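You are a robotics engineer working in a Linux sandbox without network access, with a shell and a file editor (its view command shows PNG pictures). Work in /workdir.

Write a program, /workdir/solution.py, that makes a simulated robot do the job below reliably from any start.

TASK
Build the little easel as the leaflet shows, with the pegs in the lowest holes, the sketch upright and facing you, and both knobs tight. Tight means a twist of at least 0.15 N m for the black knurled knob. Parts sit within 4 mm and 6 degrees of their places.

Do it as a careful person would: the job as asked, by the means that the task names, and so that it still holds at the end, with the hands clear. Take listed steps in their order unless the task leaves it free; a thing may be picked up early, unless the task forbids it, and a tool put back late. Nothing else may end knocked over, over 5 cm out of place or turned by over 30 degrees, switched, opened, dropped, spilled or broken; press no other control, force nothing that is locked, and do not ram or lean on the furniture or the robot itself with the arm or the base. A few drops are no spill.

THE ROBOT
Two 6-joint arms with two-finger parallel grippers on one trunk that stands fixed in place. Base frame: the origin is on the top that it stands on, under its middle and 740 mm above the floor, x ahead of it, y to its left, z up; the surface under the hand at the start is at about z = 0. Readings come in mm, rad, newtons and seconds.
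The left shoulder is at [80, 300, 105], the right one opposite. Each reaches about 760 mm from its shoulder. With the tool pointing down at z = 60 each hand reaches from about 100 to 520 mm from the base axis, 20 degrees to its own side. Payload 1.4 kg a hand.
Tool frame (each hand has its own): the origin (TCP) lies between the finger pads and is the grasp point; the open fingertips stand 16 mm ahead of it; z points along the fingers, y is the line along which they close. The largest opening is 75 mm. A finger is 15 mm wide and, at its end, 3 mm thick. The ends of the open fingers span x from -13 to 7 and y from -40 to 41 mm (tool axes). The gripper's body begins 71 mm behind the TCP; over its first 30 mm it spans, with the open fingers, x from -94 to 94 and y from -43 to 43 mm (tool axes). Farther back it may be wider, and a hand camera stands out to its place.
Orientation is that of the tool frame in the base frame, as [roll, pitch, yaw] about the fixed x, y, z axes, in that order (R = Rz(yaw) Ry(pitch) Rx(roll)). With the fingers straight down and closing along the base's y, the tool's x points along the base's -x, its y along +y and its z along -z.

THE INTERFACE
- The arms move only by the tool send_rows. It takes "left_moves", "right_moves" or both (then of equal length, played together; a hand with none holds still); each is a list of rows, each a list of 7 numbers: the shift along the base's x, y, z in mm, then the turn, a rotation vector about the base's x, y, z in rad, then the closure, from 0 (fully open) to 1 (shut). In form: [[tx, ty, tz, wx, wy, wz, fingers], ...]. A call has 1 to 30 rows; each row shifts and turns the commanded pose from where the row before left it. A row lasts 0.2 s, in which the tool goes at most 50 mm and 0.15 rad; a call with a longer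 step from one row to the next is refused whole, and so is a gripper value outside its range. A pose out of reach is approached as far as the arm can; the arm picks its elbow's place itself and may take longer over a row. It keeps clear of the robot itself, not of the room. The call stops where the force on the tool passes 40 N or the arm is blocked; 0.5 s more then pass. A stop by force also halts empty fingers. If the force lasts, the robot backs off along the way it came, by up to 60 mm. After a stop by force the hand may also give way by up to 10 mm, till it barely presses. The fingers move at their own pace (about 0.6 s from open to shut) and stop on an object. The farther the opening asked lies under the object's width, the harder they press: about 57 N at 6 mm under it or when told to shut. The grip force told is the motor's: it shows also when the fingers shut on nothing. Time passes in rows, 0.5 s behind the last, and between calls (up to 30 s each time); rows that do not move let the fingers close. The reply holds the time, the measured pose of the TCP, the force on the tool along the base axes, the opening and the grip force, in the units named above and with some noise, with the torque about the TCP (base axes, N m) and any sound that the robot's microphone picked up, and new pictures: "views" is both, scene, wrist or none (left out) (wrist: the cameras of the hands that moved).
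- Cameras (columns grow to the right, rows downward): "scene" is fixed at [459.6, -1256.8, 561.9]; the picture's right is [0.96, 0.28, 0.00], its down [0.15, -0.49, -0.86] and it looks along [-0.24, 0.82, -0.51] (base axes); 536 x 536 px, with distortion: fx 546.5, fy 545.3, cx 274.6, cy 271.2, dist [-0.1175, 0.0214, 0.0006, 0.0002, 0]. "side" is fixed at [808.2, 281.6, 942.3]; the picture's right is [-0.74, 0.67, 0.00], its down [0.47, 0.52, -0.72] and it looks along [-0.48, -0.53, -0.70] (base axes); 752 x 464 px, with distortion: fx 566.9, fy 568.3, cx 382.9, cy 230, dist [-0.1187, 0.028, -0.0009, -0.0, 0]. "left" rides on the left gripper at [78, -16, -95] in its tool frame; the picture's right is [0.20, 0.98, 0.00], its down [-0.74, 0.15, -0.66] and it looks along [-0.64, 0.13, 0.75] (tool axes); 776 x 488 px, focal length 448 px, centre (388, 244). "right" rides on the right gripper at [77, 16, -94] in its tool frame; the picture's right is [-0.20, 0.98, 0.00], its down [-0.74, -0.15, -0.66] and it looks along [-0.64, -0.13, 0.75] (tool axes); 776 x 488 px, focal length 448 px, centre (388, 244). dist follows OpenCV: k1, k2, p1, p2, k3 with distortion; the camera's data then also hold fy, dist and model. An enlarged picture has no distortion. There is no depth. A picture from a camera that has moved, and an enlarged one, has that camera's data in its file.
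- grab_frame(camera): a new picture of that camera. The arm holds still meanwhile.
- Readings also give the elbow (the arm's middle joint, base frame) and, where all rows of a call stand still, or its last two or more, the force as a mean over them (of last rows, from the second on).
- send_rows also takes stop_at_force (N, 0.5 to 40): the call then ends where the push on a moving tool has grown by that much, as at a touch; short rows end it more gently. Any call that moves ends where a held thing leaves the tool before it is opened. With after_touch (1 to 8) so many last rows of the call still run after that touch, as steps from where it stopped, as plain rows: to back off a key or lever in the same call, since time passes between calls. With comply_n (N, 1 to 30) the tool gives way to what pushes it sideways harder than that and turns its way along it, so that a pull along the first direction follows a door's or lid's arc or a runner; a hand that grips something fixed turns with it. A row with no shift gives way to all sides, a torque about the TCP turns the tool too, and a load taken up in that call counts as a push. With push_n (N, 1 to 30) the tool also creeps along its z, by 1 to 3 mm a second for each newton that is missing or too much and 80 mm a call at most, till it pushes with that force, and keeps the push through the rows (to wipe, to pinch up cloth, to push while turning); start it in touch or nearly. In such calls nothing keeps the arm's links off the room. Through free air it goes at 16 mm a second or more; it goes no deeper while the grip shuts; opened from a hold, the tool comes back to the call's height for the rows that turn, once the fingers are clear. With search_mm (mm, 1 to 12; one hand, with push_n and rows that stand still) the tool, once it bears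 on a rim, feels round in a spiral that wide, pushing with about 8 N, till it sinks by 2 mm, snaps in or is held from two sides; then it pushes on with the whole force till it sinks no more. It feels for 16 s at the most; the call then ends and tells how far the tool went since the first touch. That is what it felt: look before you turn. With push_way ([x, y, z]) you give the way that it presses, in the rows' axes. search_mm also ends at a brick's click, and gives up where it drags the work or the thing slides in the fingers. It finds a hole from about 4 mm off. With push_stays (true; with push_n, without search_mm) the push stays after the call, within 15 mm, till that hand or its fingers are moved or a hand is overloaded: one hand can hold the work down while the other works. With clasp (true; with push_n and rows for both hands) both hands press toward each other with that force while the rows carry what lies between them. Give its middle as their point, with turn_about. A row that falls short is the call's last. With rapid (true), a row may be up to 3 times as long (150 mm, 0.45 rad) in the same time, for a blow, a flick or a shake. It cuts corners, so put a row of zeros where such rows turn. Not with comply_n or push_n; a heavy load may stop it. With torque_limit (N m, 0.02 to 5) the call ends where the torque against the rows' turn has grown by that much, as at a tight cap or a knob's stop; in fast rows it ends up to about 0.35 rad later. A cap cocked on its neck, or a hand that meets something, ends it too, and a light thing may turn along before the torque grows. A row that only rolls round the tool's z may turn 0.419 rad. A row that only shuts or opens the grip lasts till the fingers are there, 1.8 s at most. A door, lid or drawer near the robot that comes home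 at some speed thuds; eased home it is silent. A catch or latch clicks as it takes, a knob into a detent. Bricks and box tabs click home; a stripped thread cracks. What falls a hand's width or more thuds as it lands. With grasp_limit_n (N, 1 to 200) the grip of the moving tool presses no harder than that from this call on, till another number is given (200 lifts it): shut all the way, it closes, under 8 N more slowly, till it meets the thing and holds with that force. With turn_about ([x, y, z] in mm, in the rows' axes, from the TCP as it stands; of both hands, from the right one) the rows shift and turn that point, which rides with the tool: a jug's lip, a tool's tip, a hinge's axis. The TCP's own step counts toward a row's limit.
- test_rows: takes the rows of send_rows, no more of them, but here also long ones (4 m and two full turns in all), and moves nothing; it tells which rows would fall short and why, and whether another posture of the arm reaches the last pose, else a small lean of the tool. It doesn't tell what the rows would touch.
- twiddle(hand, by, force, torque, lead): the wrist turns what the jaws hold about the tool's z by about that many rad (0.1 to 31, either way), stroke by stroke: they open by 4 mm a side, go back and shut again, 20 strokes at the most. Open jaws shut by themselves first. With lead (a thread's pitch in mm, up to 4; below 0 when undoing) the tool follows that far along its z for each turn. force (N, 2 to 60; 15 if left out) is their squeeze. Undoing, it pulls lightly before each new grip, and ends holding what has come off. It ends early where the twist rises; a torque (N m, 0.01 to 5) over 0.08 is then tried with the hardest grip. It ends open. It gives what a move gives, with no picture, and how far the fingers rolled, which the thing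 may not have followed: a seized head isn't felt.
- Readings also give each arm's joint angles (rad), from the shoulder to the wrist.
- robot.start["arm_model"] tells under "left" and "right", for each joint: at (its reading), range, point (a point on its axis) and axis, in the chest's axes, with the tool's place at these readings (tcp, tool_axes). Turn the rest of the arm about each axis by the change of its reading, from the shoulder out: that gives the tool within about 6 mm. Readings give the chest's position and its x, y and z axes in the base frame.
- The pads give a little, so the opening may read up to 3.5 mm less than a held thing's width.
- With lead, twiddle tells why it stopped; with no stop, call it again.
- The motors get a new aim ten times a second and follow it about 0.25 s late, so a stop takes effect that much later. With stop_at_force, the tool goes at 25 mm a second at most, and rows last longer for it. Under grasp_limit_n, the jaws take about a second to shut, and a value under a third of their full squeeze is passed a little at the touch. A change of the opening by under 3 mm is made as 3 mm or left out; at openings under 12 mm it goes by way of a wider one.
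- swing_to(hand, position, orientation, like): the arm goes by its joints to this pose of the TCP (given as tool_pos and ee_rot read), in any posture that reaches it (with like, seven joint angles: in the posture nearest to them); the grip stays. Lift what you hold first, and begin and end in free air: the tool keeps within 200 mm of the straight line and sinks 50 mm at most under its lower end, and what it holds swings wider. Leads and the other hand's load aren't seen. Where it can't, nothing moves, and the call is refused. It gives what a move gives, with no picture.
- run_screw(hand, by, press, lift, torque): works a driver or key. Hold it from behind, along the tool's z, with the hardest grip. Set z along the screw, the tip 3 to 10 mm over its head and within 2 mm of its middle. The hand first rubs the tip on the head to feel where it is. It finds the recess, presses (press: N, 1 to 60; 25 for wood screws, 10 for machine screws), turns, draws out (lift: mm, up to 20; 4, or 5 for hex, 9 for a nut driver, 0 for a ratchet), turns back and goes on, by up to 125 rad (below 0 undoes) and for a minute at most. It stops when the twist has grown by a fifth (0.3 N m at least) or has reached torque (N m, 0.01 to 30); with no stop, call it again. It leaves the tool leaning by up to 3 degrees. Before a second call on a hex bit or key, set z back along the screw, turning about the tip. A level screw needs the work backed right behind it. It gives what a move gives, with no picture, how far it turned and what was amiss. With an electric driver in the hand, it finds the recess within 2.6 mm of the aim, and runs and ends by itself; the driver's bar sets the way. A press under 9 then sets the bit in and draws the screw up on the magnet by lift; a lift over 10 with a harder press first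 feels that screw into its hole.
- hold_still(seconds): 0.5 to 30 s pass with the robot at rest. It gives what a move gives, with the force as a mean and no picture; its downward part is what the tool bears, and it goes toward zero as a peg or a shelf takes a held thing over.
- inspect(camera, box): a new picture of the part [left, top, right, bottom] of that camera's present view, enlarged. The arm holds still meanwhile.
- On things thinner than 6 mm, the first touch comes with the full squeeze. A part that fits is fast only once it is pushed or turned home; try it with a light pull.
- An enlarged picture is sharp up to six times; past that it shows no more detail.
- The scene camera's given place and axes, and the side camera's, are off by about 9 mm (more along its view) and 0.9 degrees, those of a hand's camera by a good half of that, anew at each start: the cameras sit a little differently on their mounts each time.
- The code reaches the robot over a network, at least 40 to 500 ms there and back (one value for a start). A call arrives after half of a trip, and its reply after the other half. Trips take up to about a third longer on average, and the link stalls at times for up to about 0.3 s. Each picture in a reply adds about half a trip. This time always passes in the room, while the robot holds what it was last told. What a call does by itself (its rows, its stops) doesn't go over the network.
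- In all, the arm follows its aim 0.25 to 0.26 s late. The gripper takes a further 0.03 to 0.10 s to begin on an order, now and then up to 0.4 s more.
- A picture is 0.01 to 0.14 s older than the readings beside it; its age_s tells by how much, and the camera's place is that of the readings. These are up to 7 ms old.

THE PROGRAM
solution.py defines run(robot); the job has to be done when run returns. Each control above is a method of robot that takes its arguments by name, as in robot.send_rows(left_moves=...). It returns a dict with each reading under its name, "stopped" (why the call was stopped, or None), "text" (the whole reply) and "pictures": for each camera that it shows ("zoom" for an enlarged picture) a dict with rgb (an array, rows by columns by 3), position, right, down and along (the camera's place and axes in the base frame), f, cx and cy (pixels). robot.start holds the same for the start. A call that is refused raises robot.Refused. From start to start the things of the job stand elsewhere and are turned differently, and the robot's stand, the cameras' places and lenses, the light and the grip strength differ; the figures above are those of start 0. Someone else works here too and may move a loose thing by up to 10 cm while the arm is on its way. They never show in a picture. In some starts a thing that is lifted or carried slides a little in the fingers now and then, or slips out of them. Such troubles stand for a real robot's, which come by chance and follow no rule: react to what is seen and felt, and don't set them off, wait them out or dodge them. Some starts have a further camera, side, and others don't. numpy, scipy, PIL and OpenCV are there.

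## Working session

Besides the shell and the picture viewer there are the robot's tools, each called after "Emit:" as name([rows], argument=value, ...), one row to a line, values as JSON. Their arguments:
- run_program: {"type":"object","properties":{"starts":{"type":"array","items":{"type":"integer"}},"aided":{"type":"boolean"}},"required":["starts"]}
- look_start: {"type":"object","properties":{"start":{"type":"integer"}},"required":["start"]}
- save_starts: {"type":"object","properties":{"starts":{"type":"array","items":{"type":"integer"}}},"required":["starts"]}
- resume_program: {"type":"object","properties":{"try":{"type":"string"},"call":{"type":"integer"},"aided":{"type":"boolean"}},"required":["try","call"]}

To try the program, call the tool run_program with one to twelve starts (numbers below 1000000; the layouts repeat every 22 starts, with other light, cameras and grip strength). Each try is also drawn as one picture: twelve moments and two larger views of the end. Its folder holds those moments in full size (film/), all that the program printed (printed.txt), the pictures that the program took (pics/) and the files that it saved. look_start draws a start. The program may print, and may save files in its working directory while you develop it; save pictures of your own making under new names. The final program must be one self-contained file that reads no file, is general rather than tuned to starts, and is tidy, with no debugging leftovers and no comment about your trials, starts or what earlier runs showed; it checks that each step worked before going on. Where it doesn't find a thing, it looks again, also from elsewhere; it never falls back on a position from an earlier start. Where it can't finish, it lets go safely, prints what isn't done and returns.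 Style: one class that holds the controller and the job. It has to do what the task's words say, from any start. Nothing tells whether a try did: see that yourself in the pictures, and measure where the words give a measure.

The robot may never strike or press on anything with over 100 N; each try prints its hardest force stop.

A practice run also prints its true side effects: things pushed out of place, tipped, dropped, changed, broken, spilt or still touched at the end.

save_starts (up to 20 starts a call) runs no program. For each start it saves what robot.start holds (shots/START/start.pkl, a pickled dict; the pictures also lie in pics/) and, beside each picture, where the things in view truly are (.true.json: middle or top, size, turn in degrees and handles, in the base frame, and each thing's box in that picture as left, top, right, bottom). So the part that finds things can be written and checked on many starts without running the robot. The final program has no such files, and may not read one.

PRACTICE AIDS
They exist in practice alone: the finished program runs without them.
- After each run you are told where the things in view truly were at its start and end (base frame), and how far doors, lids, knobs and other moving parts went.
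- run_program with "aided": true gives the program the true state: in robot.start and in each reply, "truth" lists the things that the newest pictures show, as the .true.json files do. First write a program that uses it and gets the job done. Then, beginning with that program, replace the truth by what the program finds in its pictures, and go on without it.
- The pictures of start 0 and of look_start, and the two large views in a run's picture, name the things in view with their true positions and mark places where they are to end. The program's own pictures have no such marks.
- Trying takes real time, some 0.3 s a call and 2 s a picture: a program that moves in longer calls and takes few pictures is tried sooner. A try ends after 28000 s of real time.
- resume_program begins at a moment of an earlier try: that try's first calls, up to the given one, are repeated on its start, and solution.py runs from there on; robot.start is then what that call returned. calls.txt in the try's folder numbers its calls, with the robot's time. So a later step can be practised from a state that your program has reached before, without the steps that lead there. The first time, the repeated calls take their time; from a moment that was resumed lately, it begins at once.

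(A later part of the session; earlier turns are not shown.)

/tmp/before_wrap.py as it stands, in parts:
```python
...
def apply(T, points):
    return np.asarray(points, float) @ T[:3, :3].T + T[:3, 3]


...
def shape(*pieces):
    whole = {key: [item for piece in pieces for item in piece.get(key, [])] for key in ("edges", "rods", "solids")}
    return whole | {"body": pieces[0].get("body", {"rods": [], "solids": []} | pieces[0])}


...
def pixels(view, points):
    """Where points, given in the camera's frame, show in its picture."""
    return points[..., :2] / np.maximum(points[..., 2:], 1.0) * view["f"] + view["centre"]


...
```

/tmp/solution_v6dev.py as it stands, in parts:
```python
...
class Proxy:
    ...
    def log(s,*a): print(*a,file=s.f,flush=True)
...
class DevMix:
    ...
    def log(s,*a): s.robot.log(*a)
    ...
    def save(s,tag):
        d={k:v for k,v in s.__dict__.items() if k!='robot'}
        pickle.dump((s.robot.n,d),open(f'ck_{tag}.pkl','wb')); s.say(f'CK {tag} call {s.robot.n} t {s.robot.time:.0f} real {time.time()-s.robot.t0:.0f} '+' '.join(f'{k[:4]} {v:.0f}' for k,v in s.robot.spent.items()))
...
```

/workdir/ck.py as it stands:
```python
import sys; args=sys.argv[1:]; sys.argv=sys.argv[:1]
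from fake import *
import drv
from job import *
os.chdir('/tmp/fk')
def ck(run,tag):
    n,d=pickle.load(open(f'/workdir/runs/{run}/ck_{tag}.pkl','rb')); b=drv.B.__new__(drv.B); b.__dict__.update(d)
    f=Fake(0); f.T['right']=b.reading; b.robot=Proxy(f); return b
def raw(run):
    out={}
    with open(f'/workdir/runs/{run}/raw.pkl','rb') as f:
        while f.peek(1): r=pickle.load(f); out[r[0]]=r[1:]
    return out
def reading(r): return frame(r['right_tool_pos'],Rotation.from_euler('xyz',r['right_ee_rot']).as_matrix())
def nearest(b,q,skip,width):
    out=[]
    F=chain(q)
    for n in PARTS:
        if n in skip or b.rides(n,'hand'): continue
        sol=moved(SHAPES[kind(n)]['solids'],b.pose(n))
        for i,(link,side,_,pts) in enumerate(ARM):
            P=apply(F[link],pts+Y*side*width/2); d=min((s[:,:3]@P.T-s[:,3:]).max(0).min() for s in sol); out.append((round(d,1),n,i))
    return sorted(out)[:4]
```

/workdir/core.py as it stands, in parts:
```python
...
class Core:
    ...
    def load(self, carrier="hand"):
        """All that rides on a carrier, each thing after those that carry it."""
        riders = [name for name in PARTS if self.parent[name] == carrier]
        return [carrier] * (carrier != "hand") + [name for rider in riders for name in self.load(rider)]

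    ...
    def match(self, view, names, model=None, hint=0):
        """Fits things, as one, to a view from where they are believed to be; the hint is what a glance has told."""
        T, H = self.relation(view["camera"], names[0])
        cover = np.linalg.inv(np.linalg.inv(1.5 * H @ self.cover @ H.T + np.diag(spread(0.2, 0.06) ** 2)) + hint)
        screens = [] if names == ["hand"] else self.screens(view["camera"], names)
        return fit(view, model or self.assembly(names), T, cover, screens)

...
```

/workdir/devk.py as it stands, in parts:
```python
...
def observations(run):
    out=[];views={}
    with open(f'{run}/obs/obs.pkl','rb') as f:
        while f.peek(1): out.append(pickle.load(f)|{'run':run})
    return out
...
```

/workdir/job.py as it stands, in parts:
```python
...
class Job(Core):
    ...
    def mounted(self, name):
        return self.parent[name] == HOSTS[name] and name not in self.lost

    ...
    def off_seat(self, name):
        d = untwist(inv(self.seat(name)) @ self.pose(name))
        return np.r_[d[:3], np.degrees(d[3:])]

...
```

```bash
cd /workdir && grep -n "^#9[89] \|^#1[0-3][0-9] \|SAY\|STEP\|slide\|regrasp" runs/033_start128/log.txt | sed -n 1,64p | cut -c1-175; cat t_built.py
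```

```text
553:STEP trough
643:STEP upright 1
661:slide plinth 21 [ 384.21 -277.33  -62.  ] [-31.76  82.2   37.57]
721:#98 t188 r 2r [ 0.2 -2.  -0.1] [-0.3  0.5 -0.6] c0.57  -> [ 338.8 -445.9   13.2] F [-3.8  2.  -0.2] T [0.04 0.04 0.05] w 32.4 g 0.0 
722:#99 t189 r 2r [ 0.7 -1.1  0.9] [-0.2  0.1 -0.2] c0.57  -> [ 342.3 -448.1   14.6] F [-5.   2.7 -0.6] T [ 0.02 -0.07  0.07] w 32.4 g 0.2 
723:#100 t190 r 1r [0. 0. 0.] [0. 0. 0.] c1.00 {'grasp_limit_n': 200} -> [ 342.3 -447.9   14.5] F [-2.8 -1.1  1.8] T [ 0.05 -0.09  0.07] w 17.4 g 60.0 
724:#101 t192 r 6r [ 0.4 -0.2 40. ] [-0. -0.  0.] c1.00  -> [ 343.  -448.6   52.6] F [ 0.2 -0.1 -3.6] T [-0.01 -0.07  0.11] w 17.4 g 60.4 
726:#102 t194 r 30r [ -6.7 134.2  72.4] [-84.4  37.6  86.7] c1.00  -> [ 343.6 -437.1   91.5] F [ 0.  -0.8 -1.2] T [-0.02 -0.05  0.02] w 0.0 g 41.7 stopped in row 6 (right hand
728:SAY setback: the arm did not get there: stopped in row 6 (right hand): the held thing left the tool; the commanded pose is now the measured one ['secure', 'secure', 'mount
730:#103 t195 r 1r [0. 0. 0.] [0. 0. 0.] c1.00  -> [ 343.6 -437.    91.4] F [ 0.6 -0.3  0.4] T [ 0.02 -0.02  0.02] w 0.0 g 41.0 
731:#104 t196 r 1r [0. 0. 0.] [0. 0. 0.] c0.89 {'grasp_limit_n': 200} -> [ 343.5 -437.1   91.4] F [ 0.4 -0.8 -0.4] T [-0.01 -0.02  0.  ] w 8.0 g 0.0 
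732:#105 t201 r 18r [-58.7  14.3  87.7] [-40.1  39.5  75.2] c0.89  -> [ 286.1 -420.3  176.8] F [ 0.5 -0.2 -1.7] T [ 0.1  -0.06 -0.05] w 8.0 g 0.0 
733:#106 grab_frame {'camera': 'right'}
761:#107 t206 r 8r [70.3 91.7 21.8] [ 6.8 -5.5 31.4] c0.89  -> [ 353.3 -332.2  200.3] F [-1.6 -1.  -3.1] T [-0.07  0.04 -0.06] w 8.0 g 0.2 
762:#108 grab_frame {'camera': 'right'}
764:#109 inspect {'camera': 'scene', 'box': [311, 231, 455, 375]}
766:#110 t209 r 8r [-65.  -71.6 -17.3] [-26.   -3.2 -22.1] c0.89  -> [ 292.1 -400.3  182.1] F [4.6 0.5 1.7] T [0.1  0.1  0.03] w 8.0 g 0.0 
767:#111 grab_frame {'camera': 'right'}
772:#112 inspect {'camera': 'scene', 'box': [261, 256, 412, 407]}
777:STEP upright 1
778:#113 t217 r 25r [  49.2  -46.1 -113.5] [ 64.  -46.5 -83.4] c0.57  -> [ 336.9 -448.1   69.3] F [-4.4  3.6 -2.3] T [-0.02  0.1   0.01] w 32.0 g 0.1 
779:#114 grab_frame {'camera': 'right'}
796:#115 t220 r 4r [ 14.6   0.3 -35.8] [ 0.1 -1.8 -0.2] c0.57  -> [ 351.8 -448.9   34.2] F [-2.5  1.2  0.4] T [-0.05  0.09  0.04] w 32.0 g 0.1 
797:#116 grab_frame {'camera': 'right'}
802:#117 t222 r 4r [ 11.3   3.4 -19.5] [-0.   0.2  0.8] c0.57  -> [ 364.8 -445.1   15.9] F [-1.  -1.   2.3] T [0.01 0.04 0.07] w 32.0 g 0.0 
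803:#118 t223 r 2r [-1.2 -0.4 -1.1] [-0.3  0.1 -0.1] c0.57  -> [ 364.1 -444.6   14.8] F [-0.8 -1.2  2. ] T [0.03 0.05 0.05] w 32.0 g 0.0 
804:#119 t224 r 2r [-0.6 -0.8 -0.2] [-0.4  0.1 -0.1] c0.57  -> [ 363.5 -443.8   13.4] F [ 2.6 -2.6  0.4] T [0.06 0.03 0.06] w 32.0 g 0.0 
805:#120 t225 r 1r [0. 0. 0.] [0. 0. 0.] c1.00 {'grasp_limit_n': 200} -> [ 363.6 -444.5   13.6] F [ 1.4 -0.5  1. ] T [0.07 0.03 0.08] w 17.6 g 60.1 
806:#121 t228 r 6r [ 0.4 -0.2 40. ] [-0. -0.  0.] c1.00  -> [ 366.2 -445.4   52.2] F [ 0.1 -1.5  0.3] T [ 0.    0.01 -0.04] w 0.0 g 45.9 stopped in row 6 (right hand): the hel
809:#122 t235 r 30r [-24.6 135.8  77.5] [-93.7  34.2  82.2] c1.00  -> [ 341.2 -309.2  128. ] F [-0.3 -1.4  1.8] T [ 0.15 -0.01 -0.05] w 0.0 g 45.9 
810:#123 t236 r 5r [-6.8  3.4 -7.6] [-7.5  4.5  4.4] c1.00  -> [ 335.  -305.8  120.4] F [-0.8 -1.5  1.8] T [ 0.17 -0.01 -0.07] w 0.0 g 46.6 
811:SAY setback: the upright 1 has slipped out ['secure', 'secure', 'mount_part', 'insert', 'look_at_seat', 'check_hold']
813:#124 t237 r 1r [0. 0. 0.] [0. 0. 0.] c1.00  -> [ 335.  -305.9  120.5] F [-0.1 -0.7  1.8] T [ 0.12 -0.01 -0.02] w 0.0 g 46.4 
814:#125 t238 r 1r [0. 0. 0.] [0. 0. 0.] c0.89 {'grasp_limit_n': 200} -> [ 334.7 -306.2  120.4] F [ 0.9 -0.2  1.1] T [ 0.15  0.   -0.08] w 8.0 g 0.0 
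815:#126 t240 r 5r [-19.7  39.2  34.3] [-0.4 -0.4  0.1] c0.89  -> [ 317.4 -267.2  157.4] F [-0.7 -4.7 -0.4] T [-0.06 -0.05  0.05] w 8.0 g 0.1 
816:#127 t243 r 9r [-48.5 -15.1  28.9] [12.   8.  27.1] c0.89  -> [ 267.5 -283.7  186.7] F [1.7 0.2 2.9] T [-0.07 -0.06 -0.07] w 8.0 g 0.1 
817:#128 grab_frame {'camera': 'right'}
842:#129 t248 r 5r [ 10.5  10.4 -30.6] [  2.3  -3.3 -11.6] c0.89  -> [ 277.5 -272.6  156.1] F [-1.6 -0.5  2.4] T [-0.08  0.02  0.01] w 8.0 g 0.0 
843:#130 grab_frame {'camera': 'right'}
864:#131 t252 r 5r [-14.9 -31.4  35.5] [ 14.4  -2.6 -10.6] c0.89  -> [ 262.7 -303.2  191.5] F [-1.2  1.5 -1.1] T [-0.02 -0.1  -0.03] w 8.0 g 0.0 
865:#132 grab_frame {'camera': 'right'}
886:#133 t261 r 30r [-19.4  98.8  23.3] [  77.5    4.7 -119.3] c0.89  -> [ 242.2 -207.9  211.6] F [-2.5  0.3 -3.7] T [-0.1   0.02  0.03] w 8.0 g 0.0 
887:#134 t266 r 21r [104.4  12.1 146.4] [ 58.2  36.5 -73.8] c0.89  -> [ 349.4 -194.4  358.3] F [ 3.3 -1.3  3.8] T [-0.13 -0.05 -0.01] w 8.0 g 0.2 
888:#135 grab_frame {'camera': 'right'}
910:#136 t270 r 8r [-81.2  73.1  36.9] [-22.  -20.2  14.1] c0.89  -> [ 264.9 -119.2  395.3] F [ 1. -1. -2.] T [-0.02  0.04  0.11] w 8.0 g 0.1 
911:#137 grab_frame {'camera': 'right'}
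932:#138 t275 r 12r [  58.8 -247.8    0.1] [ -1.3  -0.5 -55.4] c0.89  -> [ 325.3 -367.1  396.7] F [ 0.2 -1.5  3.2] T [ 0.   -0.01 -0.04] w 8.0 g 0.0 
933:#139 grab_frame {'camera': 'right'}
973:STEP upright 1
1060:STEP upright 2
1173:STEP brace 1
1174:regrasp brace 1 4.9 [ 250.53 -410.  ] -60
1293:STEP brace 2
1294:regrasp brace 2 5.2 [ 250.53 -410.  ] -60
1416:STEP peg 1
1434:slide upright 1 21 [ 384.21 -322.67 -112.  ] [  0.    -8.05 110.61]
1473:slide upright 1 21 [ 384.21 -322.67 -112.  ] [ 0.   -9.27 81.63]
1608:STEP peg 2
1734:STEP ledge
1735:regrasp ledge 13.8 [303.76  90.1 ] 36
1767:SAY setback: the ledge has slipped out ['secure', 'secure', 'mount_part', 'fetch', 'put_down', 'check_hold']
2015:STEP ledge
2016:regrasp ledge 11.5 [ 406.41 -500.  ] -56
2232:STEP sketch
"""Offline run of the built solution.py with perfect seeing and gripping."""
import sys; sys.path.insert(0,'/workdir')
from fake import *
import solution
J=solution.EaselBuilder; TRUTH=pickle.load(open('/workdir/truth.pkl','rb')); k=int(sys.argv[1])
J.study=lambda s,view,names:{n:1 for n in names}; J.orient=lambda s,v:None; J.find_leaflet=lambda s:None; J.sight_easel=lambda s:True
J.shut=lambda s,name,w:s.grip(w)
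def locate(s):
    if s.lost:
        for n,T in true_poses(TRUTH[k%22]).items(): s.believe(n,None,T,spread([3,3,.3],[.1,.1,2]))
        s.lost.clear(); s.lay('leaflet',s.pose('holder')@flat(-240,-625,0),5,2)
J.locate=locate
def stroke(s,name,G,start,end,pace,old=J.stroke):
    s.spread_to(30); s.spread_to=lambda w:None
    try: old(s,name,G,start,end,pace)
    finally: del s.spread_to
    return s.off_seat(name)[2]<-6.4
J.stroke=stroke
os.makedirs('/tmp/fk/b',exist_ok=True); os.chdir('/tmp/fk/b'); f=Fake(k); del f.start['truth']; solution.run(f); print('rows',f.rows)
```

View /workdir/runs/033_start125/film.png

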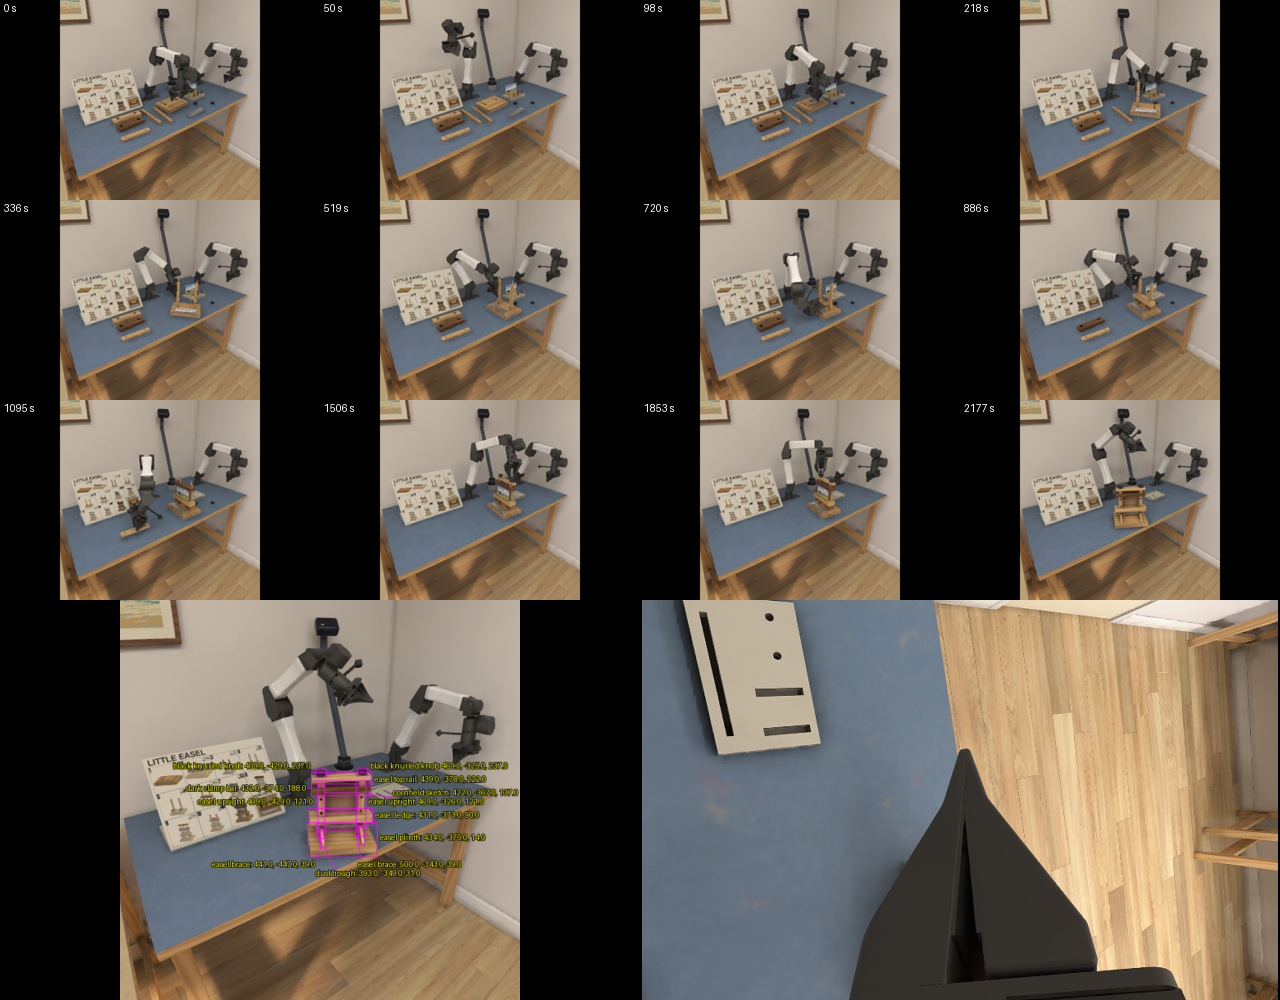

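View /workdir/runs/033_start116/film.png

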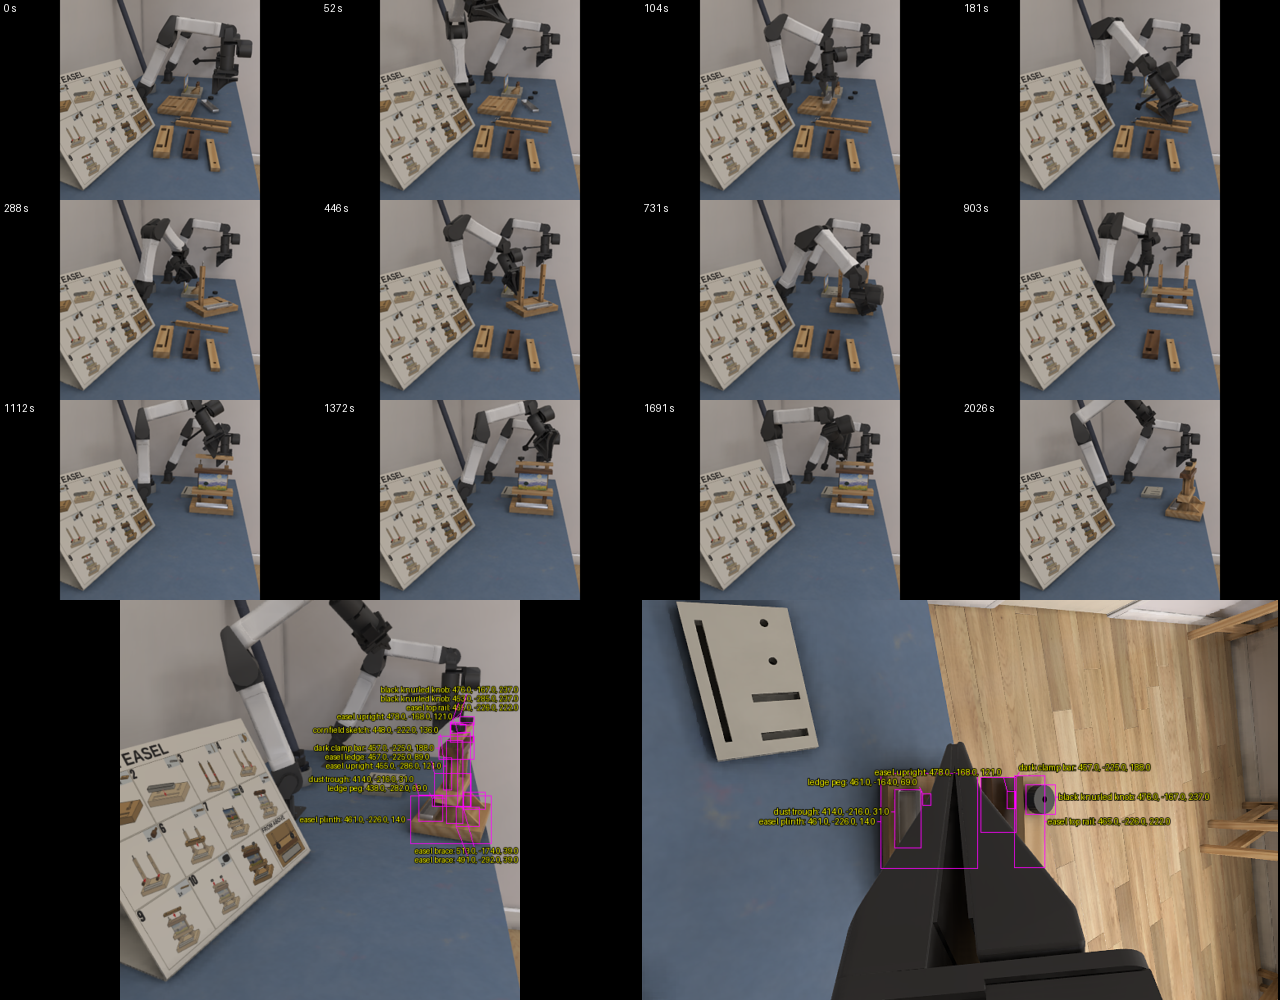

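```bash
cd /workdir && export OMP_NUM_THREADS=1 && cat /tmp/c.txt /tmp/d.txt; python3 - <<'E'
from ck import *
import glob
for run in ('033_start116','033_start128','033_start121','033_start125','031_start73','031_start100','031_start61','031_start48','029_start66','029_start68'):
    print(run)
    fs=sorted((pickle.load(open(f,'rb'))[0],f.split('ck_')[1][:-4]) for f in glob.glob(f'/workdir/runs/{run}/ck_*.pkl'))
    row=[]
    for n,tag in fs:
        b=ck(run,tag)
        if b.mounted('peg 1'): row.append(f"{tag}:{b.off_seat('peg 1')[2]:.1f}/{b.off_seat('peg 2')[2] if b.mounted('peg 2') else 0:.1f}")
    print('   ',' '.join(row))
E
grep -n "peg" runs/033_start116/log.txt | grep -v "n 0 " | tail -60 | cut -c1-150; ls runs/033_start116
```

```text
the easel is built
rows 4204
#701 the easel is built
calls 701 t 0 real 96
start 13 rows 4231 pics 285 cpu 96
033_start116
    peg1:1.1/0.0 peg2:1.1/0.4 ledge:1.1/0.4 sketch:1.1/0.4 clamp:1.1/0.4 rail:1.1/0.4 knob2:1.1/0.9 knob1:-3.6/0.9 tight2:-3.6/0.9 tight1:-3.6/0.9 face2:-3.5/0.9
033_start128
    peg1:0.7/0.0 peg2:0.7/0.3 ledge:0.5/0.1 sketch:0.5/0.1 clamp:0.5/0.1 rail:0.5/0.1 knob2:0.5/0.1 knob1:0.5/2.3 tight2:0.5/2.1 tight1:0.5/2.0 face2:0.5/2.0
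033_start121
    peg1:0.4/0.0 peg2:0.4/0.3 ledge:1.3/0.2 sketch:1.3/0.2 clamp:1.3/0.2 rail:1.3/0.2 knob2:1.3/0.4 knob1:1.3/0.4 tight2:1.3/0.4 tight1:1.3/0.4 face2:1.3/0.4
033_start125
    peg1:0.3/0.0 peg2:0.4/0.3 ledge:0.4/0.3 sketch:0.4/0.3 clamp:0.4/0.3 rail:0.4/0.3 knob2:0.4/0.3 knob1:0.4/0.9 tight2:0.4/0.9 tight1:0.4/0.9 face2:0.4/0.9
031_start73
    peg1:0.3/0.0 peg2:0.3/0.5 ledge:0.6/0.5 sketch:0.6/0.5 clamp:0.8/0.7 rail:0.8/0.7 knob2:0.8/0.7 knob1:0.8/0.4 tight2:0.8/0.4 tight1:0.8/0.4 face2:0.8/0.4
031_start100
    peg1:0.4/0.0 peg2:0.4/0.3 ledge:0.5/0.3 sketch:0.5/0.3 clamp:0.6/0.3 rail:0.6/0.3 knob2:1.0/1.0 knob1:1.0/1.0 tight2:1.0/1.1 tight1:1.0/1.0 face2:1.0/1.0
031_start61
    peg1:1.2/0.0 peg2:1.3/0.3 ledge:1.2/0.2 sketch:1.2/0.2 clamp:1.3/0.2 rail:1.3/0.2 knob2:1.3/0.8 knob1:1.3/0.9 tight2:1.3/0.9 tight1:1.3/0.9 face2:1.3/0.9
031_start48
    peg1:0.3/0.0 peg2:0.4/0.3 ledge:0.9/0.3 sketch:1.0/0.3 clamp:3.0/1.5 rail:0.7/1.5 knob2:0.7/1.4 knob1:0.7/1.4 tight2:0.7/1.4 tight1:0.7/1.4 face2:0.7/1.4
029_start66
    peg1:0.5/0.0 peg2:0.6/0.3 ledge:1.1/0.4 sketch:1.1/0.4 clamp:2.0/0.4 rail:2.0/0.4 knob2:2.0/0.8 knob1:2.0/0.8 tight2:2.0/0.8 tight1:2.0/0.8 face2:1.9/0.7
029_start68
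    peg1:0.5/0.0 peg2:0.5/0.3 ledge:0.4/0.2 sketch:0.4/0.2 clamp:0.4/0.2 rail:0.4/0.2 knob2:0.4/0.7 knob1:0.4/0.7 tight2:0.4/0.7 tight1:0.4/0.7 face2:0.4/0.7
272:   see scene peg 2: share 0.81 n 21 odds 0.7 d [-0.4  0.  -0.1] [ 0.  -0.2  0. ]
274:   orient ['holder', 'plinth', 'ledge', 'upright 1', 'upright 2', 'trough', 'knob 1', 'knob 2', 'sketch', 'brace 1', 'brace 2', 'peg 1', 'peg 2'] 
290:   see side peg 1: share 0.88 n 25 odds 0.5 d [-0.1 -0.1  0.1] [ 0.1 -0.1 -0. ]
291:   see side peg 2: share 0.88 n 25 odds 0.2 d [-0.  -0.1  0. ] [ 0.  -0.1 -0. ]
332:   orient ['holder', 'plinth', 'trough', 'knob 1', 'knob 2', 'sketch', 'brace 1', 'brace 2', 'peg 1', 'peg 2'] 0.98 286 1.9
347:   see right peg 1: share 0.96 n 27 odds 0.3 d [-0.1  0.1 -0. ] [ 0.  -0.1  0. ]
348:   see right peg 2: share 0.90 n 29 odds 0.2 d [ 0.  0. -0.] [ 0.1 -0.1 -0. ]
374:   see right peg 1: share 0.00 n 5 odds 0.0 d [-0. -0. -0.] [-0.  0.  0.]
375:   see right peg 2: share 0.40 n 5 odds 0.2 d [ 0.  -0.   0.1] [ 0. -0. -0.]
461:   see side peg 1: share 0.76 n 25 odds 0.1 d [-0. -0.  0.] [-0. -0.  0.]
462:   see side peg 2: share 0.76 n 25 odds 0.1 d [-0.  0.  0.] [-0. -0.  0.]
823:   see right peg 1: share 0.87 n 30 odds 0.3 d [-0.   0.1 -0. ] [-0.  -0.1  0. ]
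824:   see right peg 2: share 0.90 n 10 odds 0.5 d [-0.1  0.1  0.2] [0. 0. 0.]
971:   see right peg 1: share 0.89 n 28 odds 0.1 d [-0. -0.  0.] [-0. -0.  0.]
972:   see right peg 2: share 0.87 n 30 odds 0.2 d [ 0.1  0.1 -0. ] [-0. -0. -0.]
1107:STEP peg 1
1123:   see scene peg 1: share 1.00 n 12 odds 0.1 d [-0. -0. -0.] [0. 0. 0.]
1140:   see side peg 1: share 0.80 n 25 odds 0.1 d [-0. -0.  0.] [-0. -0.  0.]
1141:   see side peg 2: share 0.76 n 25 odds 0.0 d [ 0. -0. -0.] [-0. -0. -0.]
1195:   see right peg 1: share 0.94 n 35 odds 0.3 d [-0.   0.1 -0.1] [ 0.1 -0.  -0. ]
1196:   see right peg 2: share 0.96 n 26 odds 0.3 d [ 0.1  0.1 -0.1] [ 0.  -0.1 -0. ]
1201:   see right peg 1: share 0.92 n 39 odds 0.6 d [ 0.1  0.2 -0.3] [0.1 0.  0. ]
1215:   see right peg 1: share 0.98 n 44 odds 0.8 d [0.9 0.5 1.8] [-0.  0. -0.]
1225:   see side peg 1: share 0.93 n 45 odds 0.7 d [-0.5 -0.3  0.3] [ 0.2 -0.1 -0. ]
1233:   see right peg 1: share 1.00 n 45 odds 0.3 d [ 0.1  0.1 -0.1] [-0.1  0.   0. ]
1243:   see side peg 1: share 1.00 n 36 odds 0.8 d [-0.3 -0.2  0.2] [ 0.1 -0.1 -0. ]
1244:hover peg 1 [-0.76  0.85  0.5 ]
1251:   see right peg 1: share 1.00 n 35 odds 0.5 d [ 0.3  0.2 -0.2] [-0.  0.  0.]
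1252:led in peg 1 [ 0.83  0.69 23.34  0.22 -0.4   0.63]
1258:   see right peg 1: share 0.97 n 29 odds 0.5 d [0.1 0.  0.1] [ 0.3 -0.6  0. ]
1259:pushed peg 1 [ 0.51  0.46 10.3  -0.08 -0.76  0.38]
1266:   see right peg 1: share 0.88 n 25 odds 0.5 d [ 0.1 -0.1 -0.1] [-0.2  0.3 -0. ]
1267:pushed peg 1 [ 0.04 -0.17  0.3  -0.23  0.88 -0.92]
1275:   see right peg 1: share 0.89 n 36 odds 1.1 d [1.1 0.3 0.6] [-1.4  1.5  0. ]
1287:   see side peg 1: share 0.91 n 33 odds 0.6 d [-0.5 -0.2  0.3] [-0.2  0.2 -0. ]
1288:OFF peg 1 [-0.08 -0.59  1.15 -1.36  1.35  0.  ]
1290:== CK peg1 call 340 t 679 real 1452 send 902 grab 221 insp 167
1291:STEP peg 2
1310:   see right peg 2: share 0.91 n 35 odds 0.4 d [ 0.1  0.2 -0.2] [ 0.  0. -0.]
1315:   see right peg 2: share 0.95 n 39 odds 0.5 d [ 0.1  0.1 -0.2] [ 0.   0.1 -0. ]
1328:   see right peg 2: share 1.00 n 43 odds 0.9 d [1.1 0.8 1.8] [ 0.3 -0.1  0. ]
1338:   see side peg 2: share 0.94 n 48 odds 0.9 d [-0.6 -0.2  0.6] [ 0.2 -0.  -0. ]
1346:   see right peg 2: share 0.98 n 43 odds 0.3 d [ 0.1  0.  -0.1] [-0.  0. -0.]
1356:   see side peg 2: share 0.85 n 33 odds 1.9 d [-1.1 -0.6  0.7] [ 0.1 -0.1  0. ]
1357:hover peg 2 [-0.72  0.95  0.53]
1364:   see right peg 2: share 1.00 n 33 odds 0.6 d [ 0.4  0.1 -0.2] [-0. -0. -0.]
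1365:led in peg 2 [ 0.59  0.62 24.5   0.24 -0.38  0.98]
1371:   see right peg 2: share 0.93 n 27 odds 0.4 d [ 0.3  0.2 -0.1] [ 0.1 -0.2  0. ]
1372:pushed peg 2 [ 0.42 -0.14 10.48 -0.32 -1.08 -0.86]
1378:   see right peg 2: share 1.00 n 23 odds 0.4 d [ 0.2  0.  -0.1] [-0.2  0.2 -0. ]
1379:pushed peg 2 [-0.86 -0.34  0.57 -0.27  1.31  0.2 ]
1386:   see right peg 2: share 0.89 n 36 odds 0.8 d [ 0.9 -0.3 -0.1] [-0.5  1.3  0. ]
1396:   see side peg 2: share 0.91 n 33 odds 0.3 d [-0.2 -0.1  0.2] [ 0.   0.1 -0. ]
1397:OFF peg 2 [ 0.   -0.47  0.42 -0.19  1.21 -0.  ]
1399:== CK peg2 call 373 t 749 real 1582 send 991 grab 237 insp 184
2098:   see right peg 2: share 1.00 n 22 odds 0.3 d [-0.1  0.2  0.5] [-0.2  0.5  0. ]
2286:   orient ['holder', 'plinth', 'ledge', 'upright 1', 'upright 2', 'trough', 'sketch', 'brace 1', 'brace 2', 'peg 1', 'peg 2'] 0.94 164 1.6
2300:   see right peg 1: share 0.90 n 10 odds 0.8 d [ 0.6  0.2 -5.1] [-0.1  0.7 -0. ]
3099:   orient ['holder', 'plinth', 'ledge', 'clamp', 'upright 1', 'upright 2', 'rail', 'trough', 'knob 1', 'knob 2', 'sketch', 'brace 1', 'brace 2', 
3121:   orient ['plinth', 'ledge', 'clamp', 'upright 1', 'upright 2', 'rail', 'trough', 'knob 1', 'knob 2', 'sketch', 'brace 1', 'brace 2', 'peg 1', '
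calls.txt
ck_brace1.pkl
ck_brace2.pkl
ck_cal.pkl
ck_clamp.pkl
ck_face2.pkl
ck_knob1.pkl
ck_knob2.pkl
ck_ledge.pkl
ck_peg1.pkl
ck_peg2.pkl
ck_rail.pkl
ck_sketch.pkl
ck_survey.pkl
ck_tight1.pkl
ck_tight2.pkl
ck_trough.pkl
ck_upright1.pkl
ck_upright2.pkl
film
film.png
log.txt
obs
ov
pics
printed.txt
raw.pkl
solution.py
```

```bash
cd /workdir && export OMP_NUM_THREADS=1 && ls runs | tr '\n' ' '; python3 - <<'E'
from ck import *
import glob,re
for d in sorted(glob.glob('/workdir/runs/0[12]*')):
    run=os.path.basename(d)
    if not os.path.exists(d+'/raw.pkl') or not os.path.exists(d+'/log.txt'): continue
    try: R=raw(run)
    except Exception as e: continue
    steps={}; n=0
    for l in open(d+'/log.txt'):
        m=re.match(r'#(\d+)',l)
        if m: n=int(m.group(1))
        if l.startswith('STEP'): steps[n]=l[5:].strip()
    out=[]; last=None; step=''
    for n,r in R.items():
        step=steps.get(n-1,step)
        rep=[x for x in r if isinstance(x,dict) and 'truth' in x]
        if not rep: continue
        tr=rep[0]['truth']; tr=tr if isinstance(tr,list) else sum(tr.values(),[])
        try:
            pegs=[np.array(t['middle']) for t in tr if 'peg' in t['name'] and 60<t['middle'][2]<75]; ups=[np.array(t['middle']) for t in tr if 'upright' in t['name'] and t['middle'][2]>100]
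        except Exception as e: print(run,e,tr[:1]); break
        if len(pegs)==2 and len(ups)==2:
            o=[round(min(np.linalg.norm((p-u)[:2]) for u in ups),1) for p in pegs]
            if last is None or max(abs(a-b) for a,b in zip(o,last))>0.9: out.append(f"#{n} t{rep[0].get('time_s',0):.0f} {step} {o[0]}/{o[1]}"); last=o
    if out: print(run,' | '.join(out[:22]))
E
python3 - <<'E'
from PIL import Image
ims=[Image.open(f'/workdir/runs/{r}/film.png') for r in ('031_start73','031_start100','031_start61','031_start48','029_start66','029_start68')]
M=Image.new('RGB',(1280,400*6))
for i,im in enumerate(ims): M.paste(im.crop((0,600,1280,1000)),(0,400*i))
M.save('/workdir/m.png')
E
```

```text
003_start8 004_start4 005_start8 006_start0 007_start0 008_start9 009_start0 009_start3 010_start0 010_start3 011_start0 011_start5 012_start0 013_start0 014_start0 015_start0 016_start0 017_start0 018_start0 019_start0 020_start0 021_start0 022_start0 023_start1 023_start10 023_start12 023_start13 023_start16 023_start19 023_start2 023_start24 023_start39 023_start4 023_start6 023_start7 024_start11 024_start14 024_start15 024_start3 024_start4 024_start5 024_start8 024_start9 025_start23 025_start25 025_start27 025_start30 026_start0 026_start1 027_start25 028_start44 028_start46 028_start55 028_start59 029_start66 029_start68 029_start77 029_start81 030_start4 031_start100 031_start48 031_start61 031_start73 032_start0 032_start1 032_start2 032_start3 033_start116 033_start121 033_start125 033_start128 
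```

View /workdir/m.png

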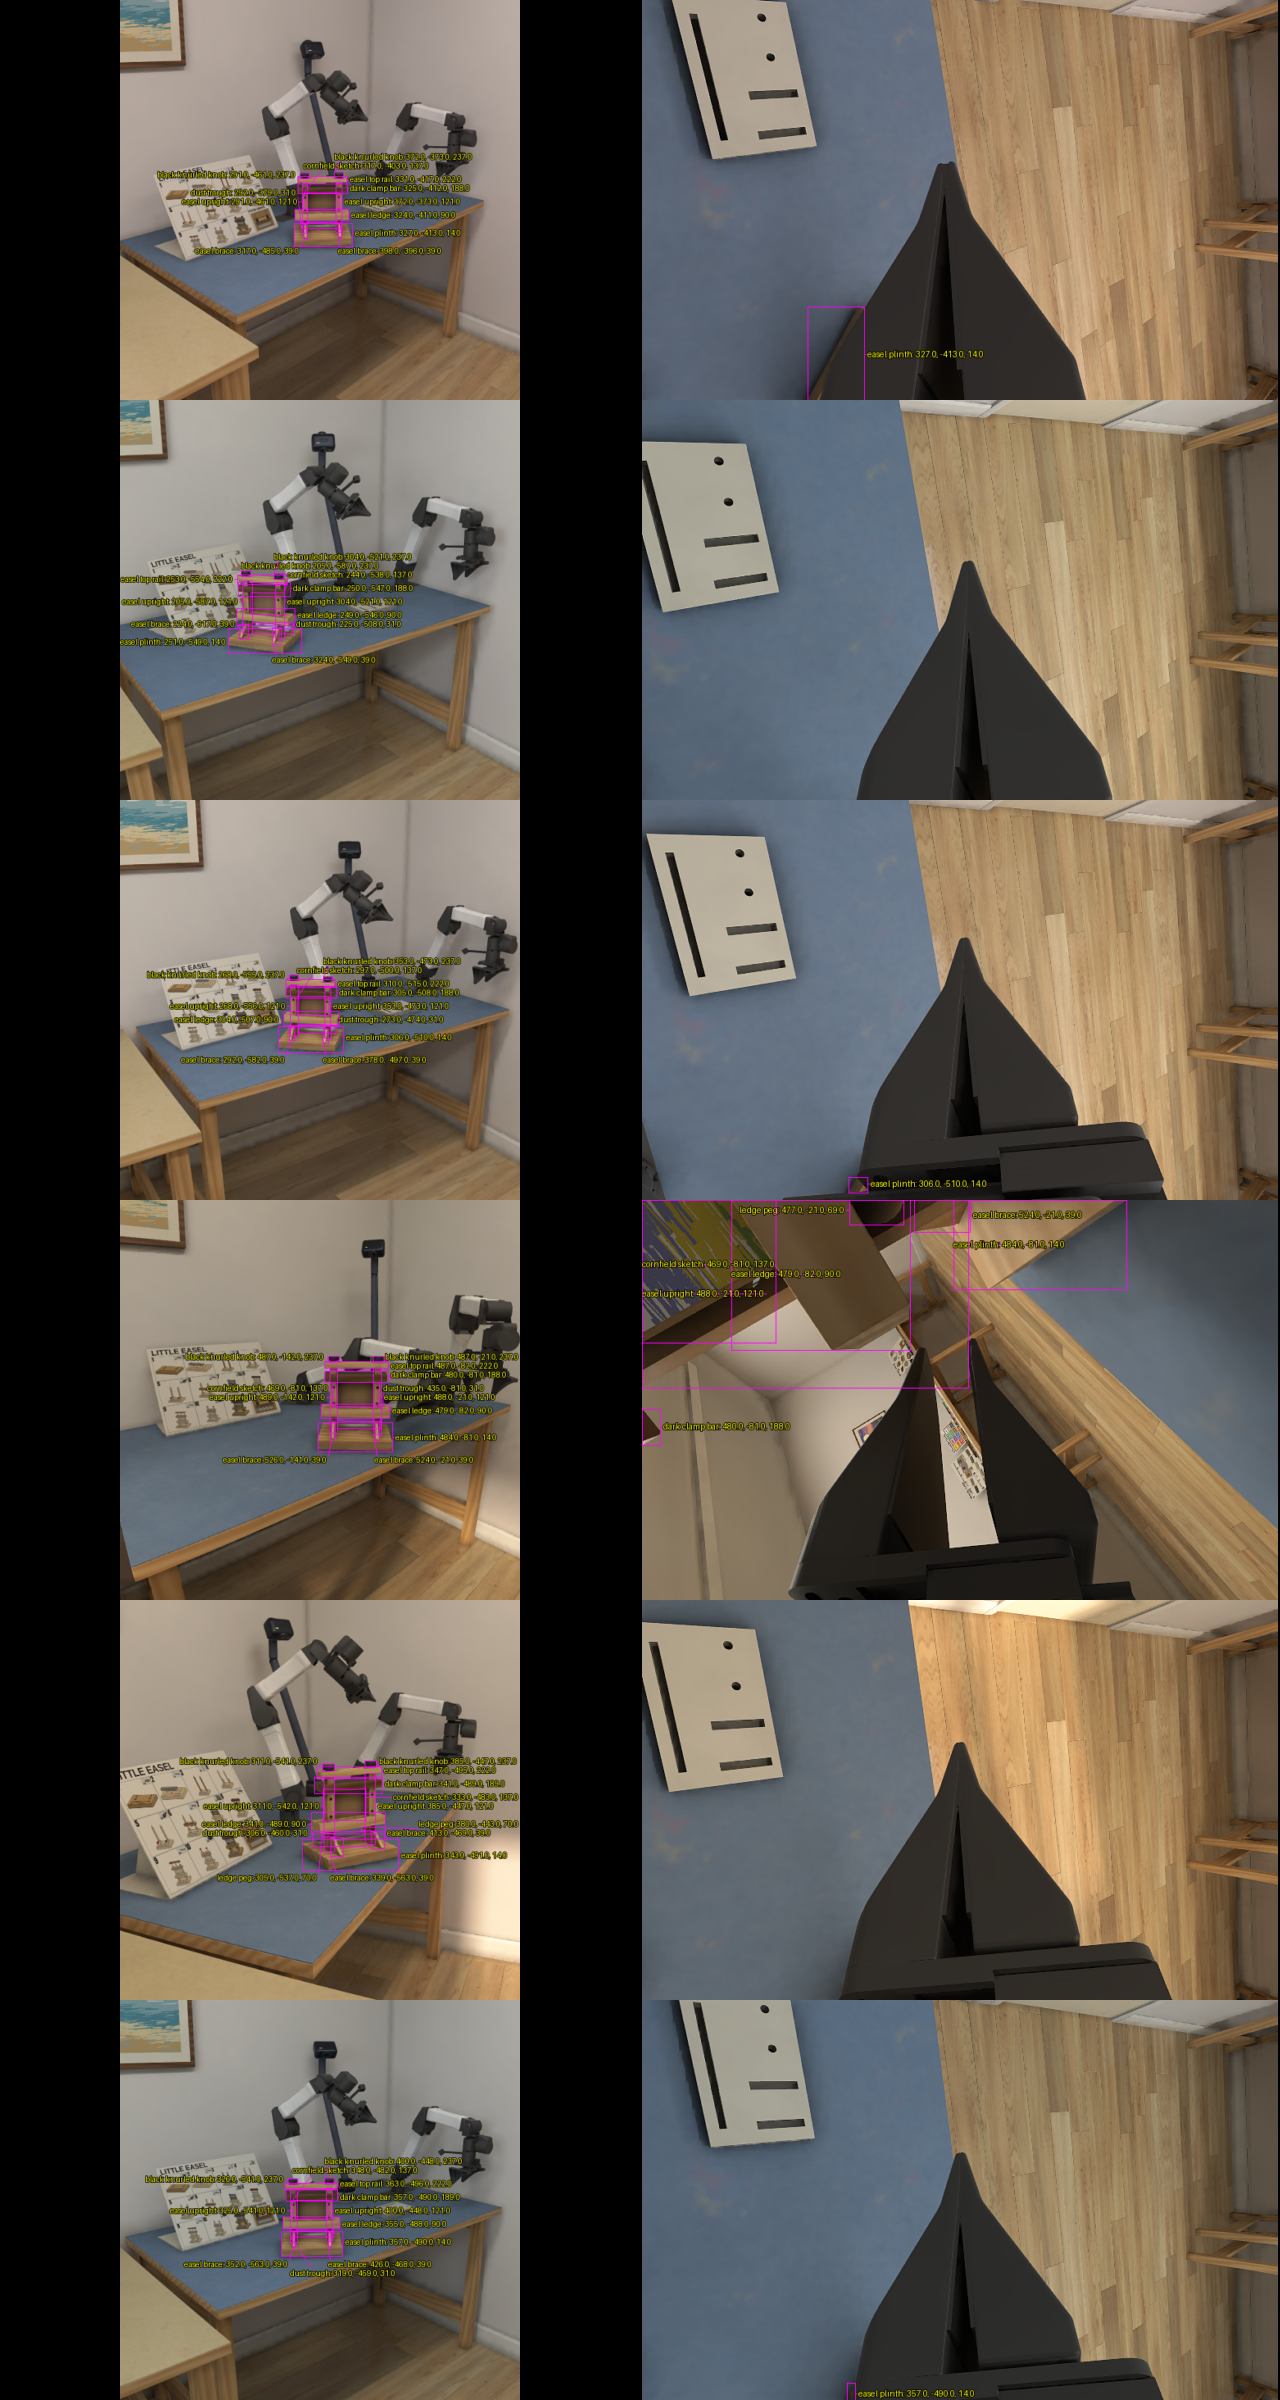

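```bash
cd /workdir && export OMP_NUM_THREADS=1 && cat t_pics.py; cat > t_peg.py <<'E'
from ck import *
import glob,json,re,cv2
from PIL import Image
rows=[]
for run in args:
    d=f'/workdir/runs/{run}'
    cks=sorted((pickle.load(open(f,'rb'))[0],f.split('ck_')[1][:-4]) for f in glob.glob(d+'/ck_*.pkl'))
    R=raw(run); start=[n for n,t in cks if t=='peg2'][0]-3
    files=sorted(glob.glob(d+'/pics/*.png'),key=lambda f:int(os.path.basename(f).split('_')[0]))
    print(files[:6],len(files))
    break
E
python3 t_peg.py 033_start116; ls runs/033_start116/obs | tail -5;  ls runs/033_start116/ov | tail -5; ls runs/033_start116/pics | tail -5; grep -n "def trace" -A22 devk.py
```

```text
from show import *
import glob,pickle,sys,json
def picmap(run):
    out=[]
    with open(f'/workdir/runs/{run}/raw.pkl','rb') as f:
        while f.peek(1): out.append(pickle.load(f))
    calls=[r[0] for r in out if r[1]!='send_rows']
    fs=sorted(glob.glob(f'/workdir/runs/{run}/pics/*.png'),key=lambda f:int(f.split('/')[-1].split('_')[0]))[-len(calls):]
    return dict(zip(calls,fs))
if __name__=='__main__':
    ims=[];labs=[]
    for a in sys.argv[1:]:
        run,ns=a.split(':'); m=picmap(run)
        for n in ns.split(','): ims.append(cv2.resize(cv2.imread(m[int(n)])[:,:,::-1],(520,327))); labs.append(run[-6:]+' '+n)
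    grid(ims,3,labels=labs)
['/workdir/runs/033_start116/pics/000_scene.png', '/workdir/runs/033_start116/pics/000_left.png', '/workdir/runs/033_start116/pics/000_right.png', '/workdir/runs/033_start116/pics/000_side.png', '/workdir/runs/033_start116/pics/004_right.png', '/workdir/runs/033_start116/pics/005_scene.png'] 339
0866_right.png
0877_right.png
0894_right.png
0897_right.png
obs.pkl
0857_right.jpg
0866_right.jpg
0877_right.jpg
0894_right.jpg
0897_right.jpg
957_zoom.png
960_right.json
960_right.png
963_right.json
963_right.png
49:    def trace(s,view,name,found):
50-        T=s.relation(view['camera'],name)[0]; k=kind(name)
51-        d=untwist(inv(T@frame(centre(k)))@found['pose']@frame(centre(k)))
52-        s.robot.log(f"   see {view['camera']} {name}: share {found['share']:.2f} n {found['pieces']} odds {found.get('odds',0):.1f} d",d[:3].round(1),np.degrees(d[3:]).round(1))
53-        os.makedirs('obs',exist_ok=True)
54-        if 'im' not in view: view['im']=view['rgb'].copy(); view['id']=f"{s.robot.n:04d}_{view['camera']}"; cv2.imwrite(f"obs/{view['id']}.png",view['rgb'][:,:,::-1])
55-        H=s.relation(view['camera'],name)[1]
56-        with open('obs/obs.pkl','ab') as f: pickle.dump(dict(id=view['id'],f=view['f'],centre=view['centre'],pose=view['pose'],name=name,guess=T,cover=H@s.cover@H.T,found=found,parent=s.parent[name],screens=[p.astype('f4') for p in s.screens(view['camera'],[name])]),f)
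57-        draw(view,[(SHAPES[k],found['pose'],s.screens(view['camera'],[name]))],view['im'],(255,0,0) if found['share']>.55 else (255,255,0))
58-        os.makedirs('ov',exist_ok=True); cv2.imwrite(f"ov/{s.robot.n:04d}_{view['camera']}.jpg",view['im'][:,:,::-1])
59-    def log(s,*a): s.robot.log(*a)
60-    def say(s,*a): print(*a); s.robot.log('==',*a)
61-    def from_truth(s):
62-        for k,T in true_poses(s.robot.last_truth).items(): s.believe(k,None,T,spread([3,3,.3],[.1,.1,2])); s.lost.pop(k)
63-    def check(s,names=None):
64-        """true places in the true plinth's frame, and the estimates' errors there"""
65-        out=[]; P=s.pose('plinth'); pl=[t for t in s.robot.last_truth if t['name']=='easel plinth']
66-        Q=true_poses(pl)['plinth'] if pl else P
67-        for n in names or s.known():
68-            k=kind(n); c=apply(s.pose(n),centre(k)); ts=[t for t in s.robot.last_truth if TRUE.get(t['name'])==k]
69-            if ts:
70-                t=min(ts,key=lambda t:np.linalg.norm(c-t['centre'])); loc=apply(inv(Q),t['centre'])
71-                out.append(f"{n} err{(c-t['centre']).round(1)}" if n=='plinth' else f"{n} TRUE{loc.round(1)} err{(apply(inv(P),c)-loc).round(1)} yaw{wrap(t['yaw']-90-heading(Q)):.0f} tilt{t['tilt']}")
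```

```bash
cd /workdir && export OMP_NUM_THREADS=1 && cat > t_peg.py <<'E'
from ck import *
import glob,json,re,cv2
tiles=[]
for run in args:
    d=f'/workdir/runs/{run}'
    steps={}; n=0
    for l in open(d+'/log.txt'):
        m=re.match(r'#(\d+)',l)
        if m: n=int(m.group(1))
        if l.startswith('STEP'): steps[n]=l[5:].strip()
    start=[n for n,t in steps.items() if t=='ledge'][0]-3
    O=[]
    with open(d+'/obs/obs.pkl','rb') as f:
        while f.peek(1): O.append(pickle.load(f))
    seen=set(); T_=[]
    for o in O:
        n=int(o['id'][:4])
        if n>=start and o['name']=='upright 1' and 'scene' in o['id'] and o['id'] not in seen:
            seen.add(o['id']); im=cv2.imread(f"{d}/obs/{o['id']}.png"); T=o['found']['pose']
            P=[apply(T,[[x,0,65.5] for x in (s*9,s*10,s*34)]+[[s*15,0,65.5]]) for s in (1,-1)]
            c=pixels(o,apply(T,[[0,0,62]]))[0]; r=45*o['f']/T[2,3]
            if 0<c[0]<im.shape[1] and 0<c[1]<im.shape[0]-10:
                k=100/r; M=np.array([[k,0,100-k*c[0]],[0,k,60-k*c[1]]]); t=cv2.warpAffine(im,M,(200,120),flags=cv2.INTER_CUBIC)
                t=np.clip(t*1.6,0,255).astype('u1')
                st=[v for a,v in steps.items() if a<n][-1]
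                cv2.putText(t,f"{run[-3:]} {n} {st}",(2,12),0,.42,(0,255,255),1); T_.append(t)
    tiles+=[T_[int(i)] for i in np.linspace(0,len(T_)-1,min(len(T_),24))]
tiles+=[tiles[0]*0]*(-len(tiles)%8)
cv2.imwrite('/workdir/m.png',np.vstack([np.hstack(tiles[i:i+8]) for i in range(0,len(tiles),8)]))
E
python3 t_peg.py 033_start116 033_start128; python3 t_pics.py 033_start116:894,897,882 033_start128:930,933 && cp m.png m2.png; python3 t_peg.py 033_start116 033_start128; tail -50 runs/033_start128/log.txt | grep "^#\|peg" | cut -c1-120
```

```text
#928 t1843 r 3r [ 8.3 14.7 -5.6] [ 4.7 -2.5  0.8] c1.00  -> [ 490.8 -149.    16.1] F [ 5.6  7.  -2.4] T [-0.03 -0.03 -0.
#929 t1845 r 4r [-11.2  27.   19.6] [-0.1 -0.2  0. ] c1.00  -> [ 481.4 -123.1   40. ] F [-6.5 -7.9  0.1] T [0.01 0.01 0.
#930 t1851 r 26r [-200.9 -144.6  173.5] [ 3.9  0.8 28.9] c1.00  -> [ 280.6 -267.5  213.7] F [2.5 3.3 2.8] T [-0.03 -0.14
#931 grab_frame {'camera': 'right'}
   orient ['holder', 'plinth', 'ledge', 'clamp', 'upright 1', 'upright 2', 'rail', 'trough', 'knob 1', 'knob 2', 'sketch
   see right peg 1: share 0.85 n 20 odds 0.7 d [ 0.7 -0.4  6.7] [ 0.9  1.  -0. ]
   see right peg 2: share 0.00 n 0 odds 0.0 d [-0.  0.  0.] [0. 0. 0.]
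#932 t1859 r 29r [ 34.2 108.9  -9.8] [  90.8  -32.  -108.1] c1.00  -> [ 312.  -161.4  201.6] F [1.4 1.4 3.1] T [-0.15  0
#933 grab_frame {'camera': 'right'}
   orient ['plinth', 'ledge', 'clamp', 'upright 1', 'upright 2', 'rail', 'trough', 'knob 1', 'knob 2', 'sketch', 'brace 
   see right peg 1: share 0.67 n 21 odds 0.3 d [-0.  -0.1  0.2] [-0.3  0.3 -0. ]
   see right peg 2: share 0.76 n 21 odds 1.0 d [1.5 0.1 5.8] [0.  2.6 0. ]
#934 t1864 r 10r [-45.4  41.8 193.4] [43.   7.7 10.9] c1.00  -> [ 269.9 -116.9  396.4] F [-1.6  2.1 -5.9] T [-0.04 -0.11
Traceback (most recent call last):
  File "/workdir/t_pics.py", line 14, in <module>
    for n in ns.split(','): ims.append(cv2.resize(cv2.imread(m[int(n)])[:,:,::-1],(520,327))); labs.append(run[-6:]+' '+n)
                                                             ~^^^^^^^^
KeyError: 930
```

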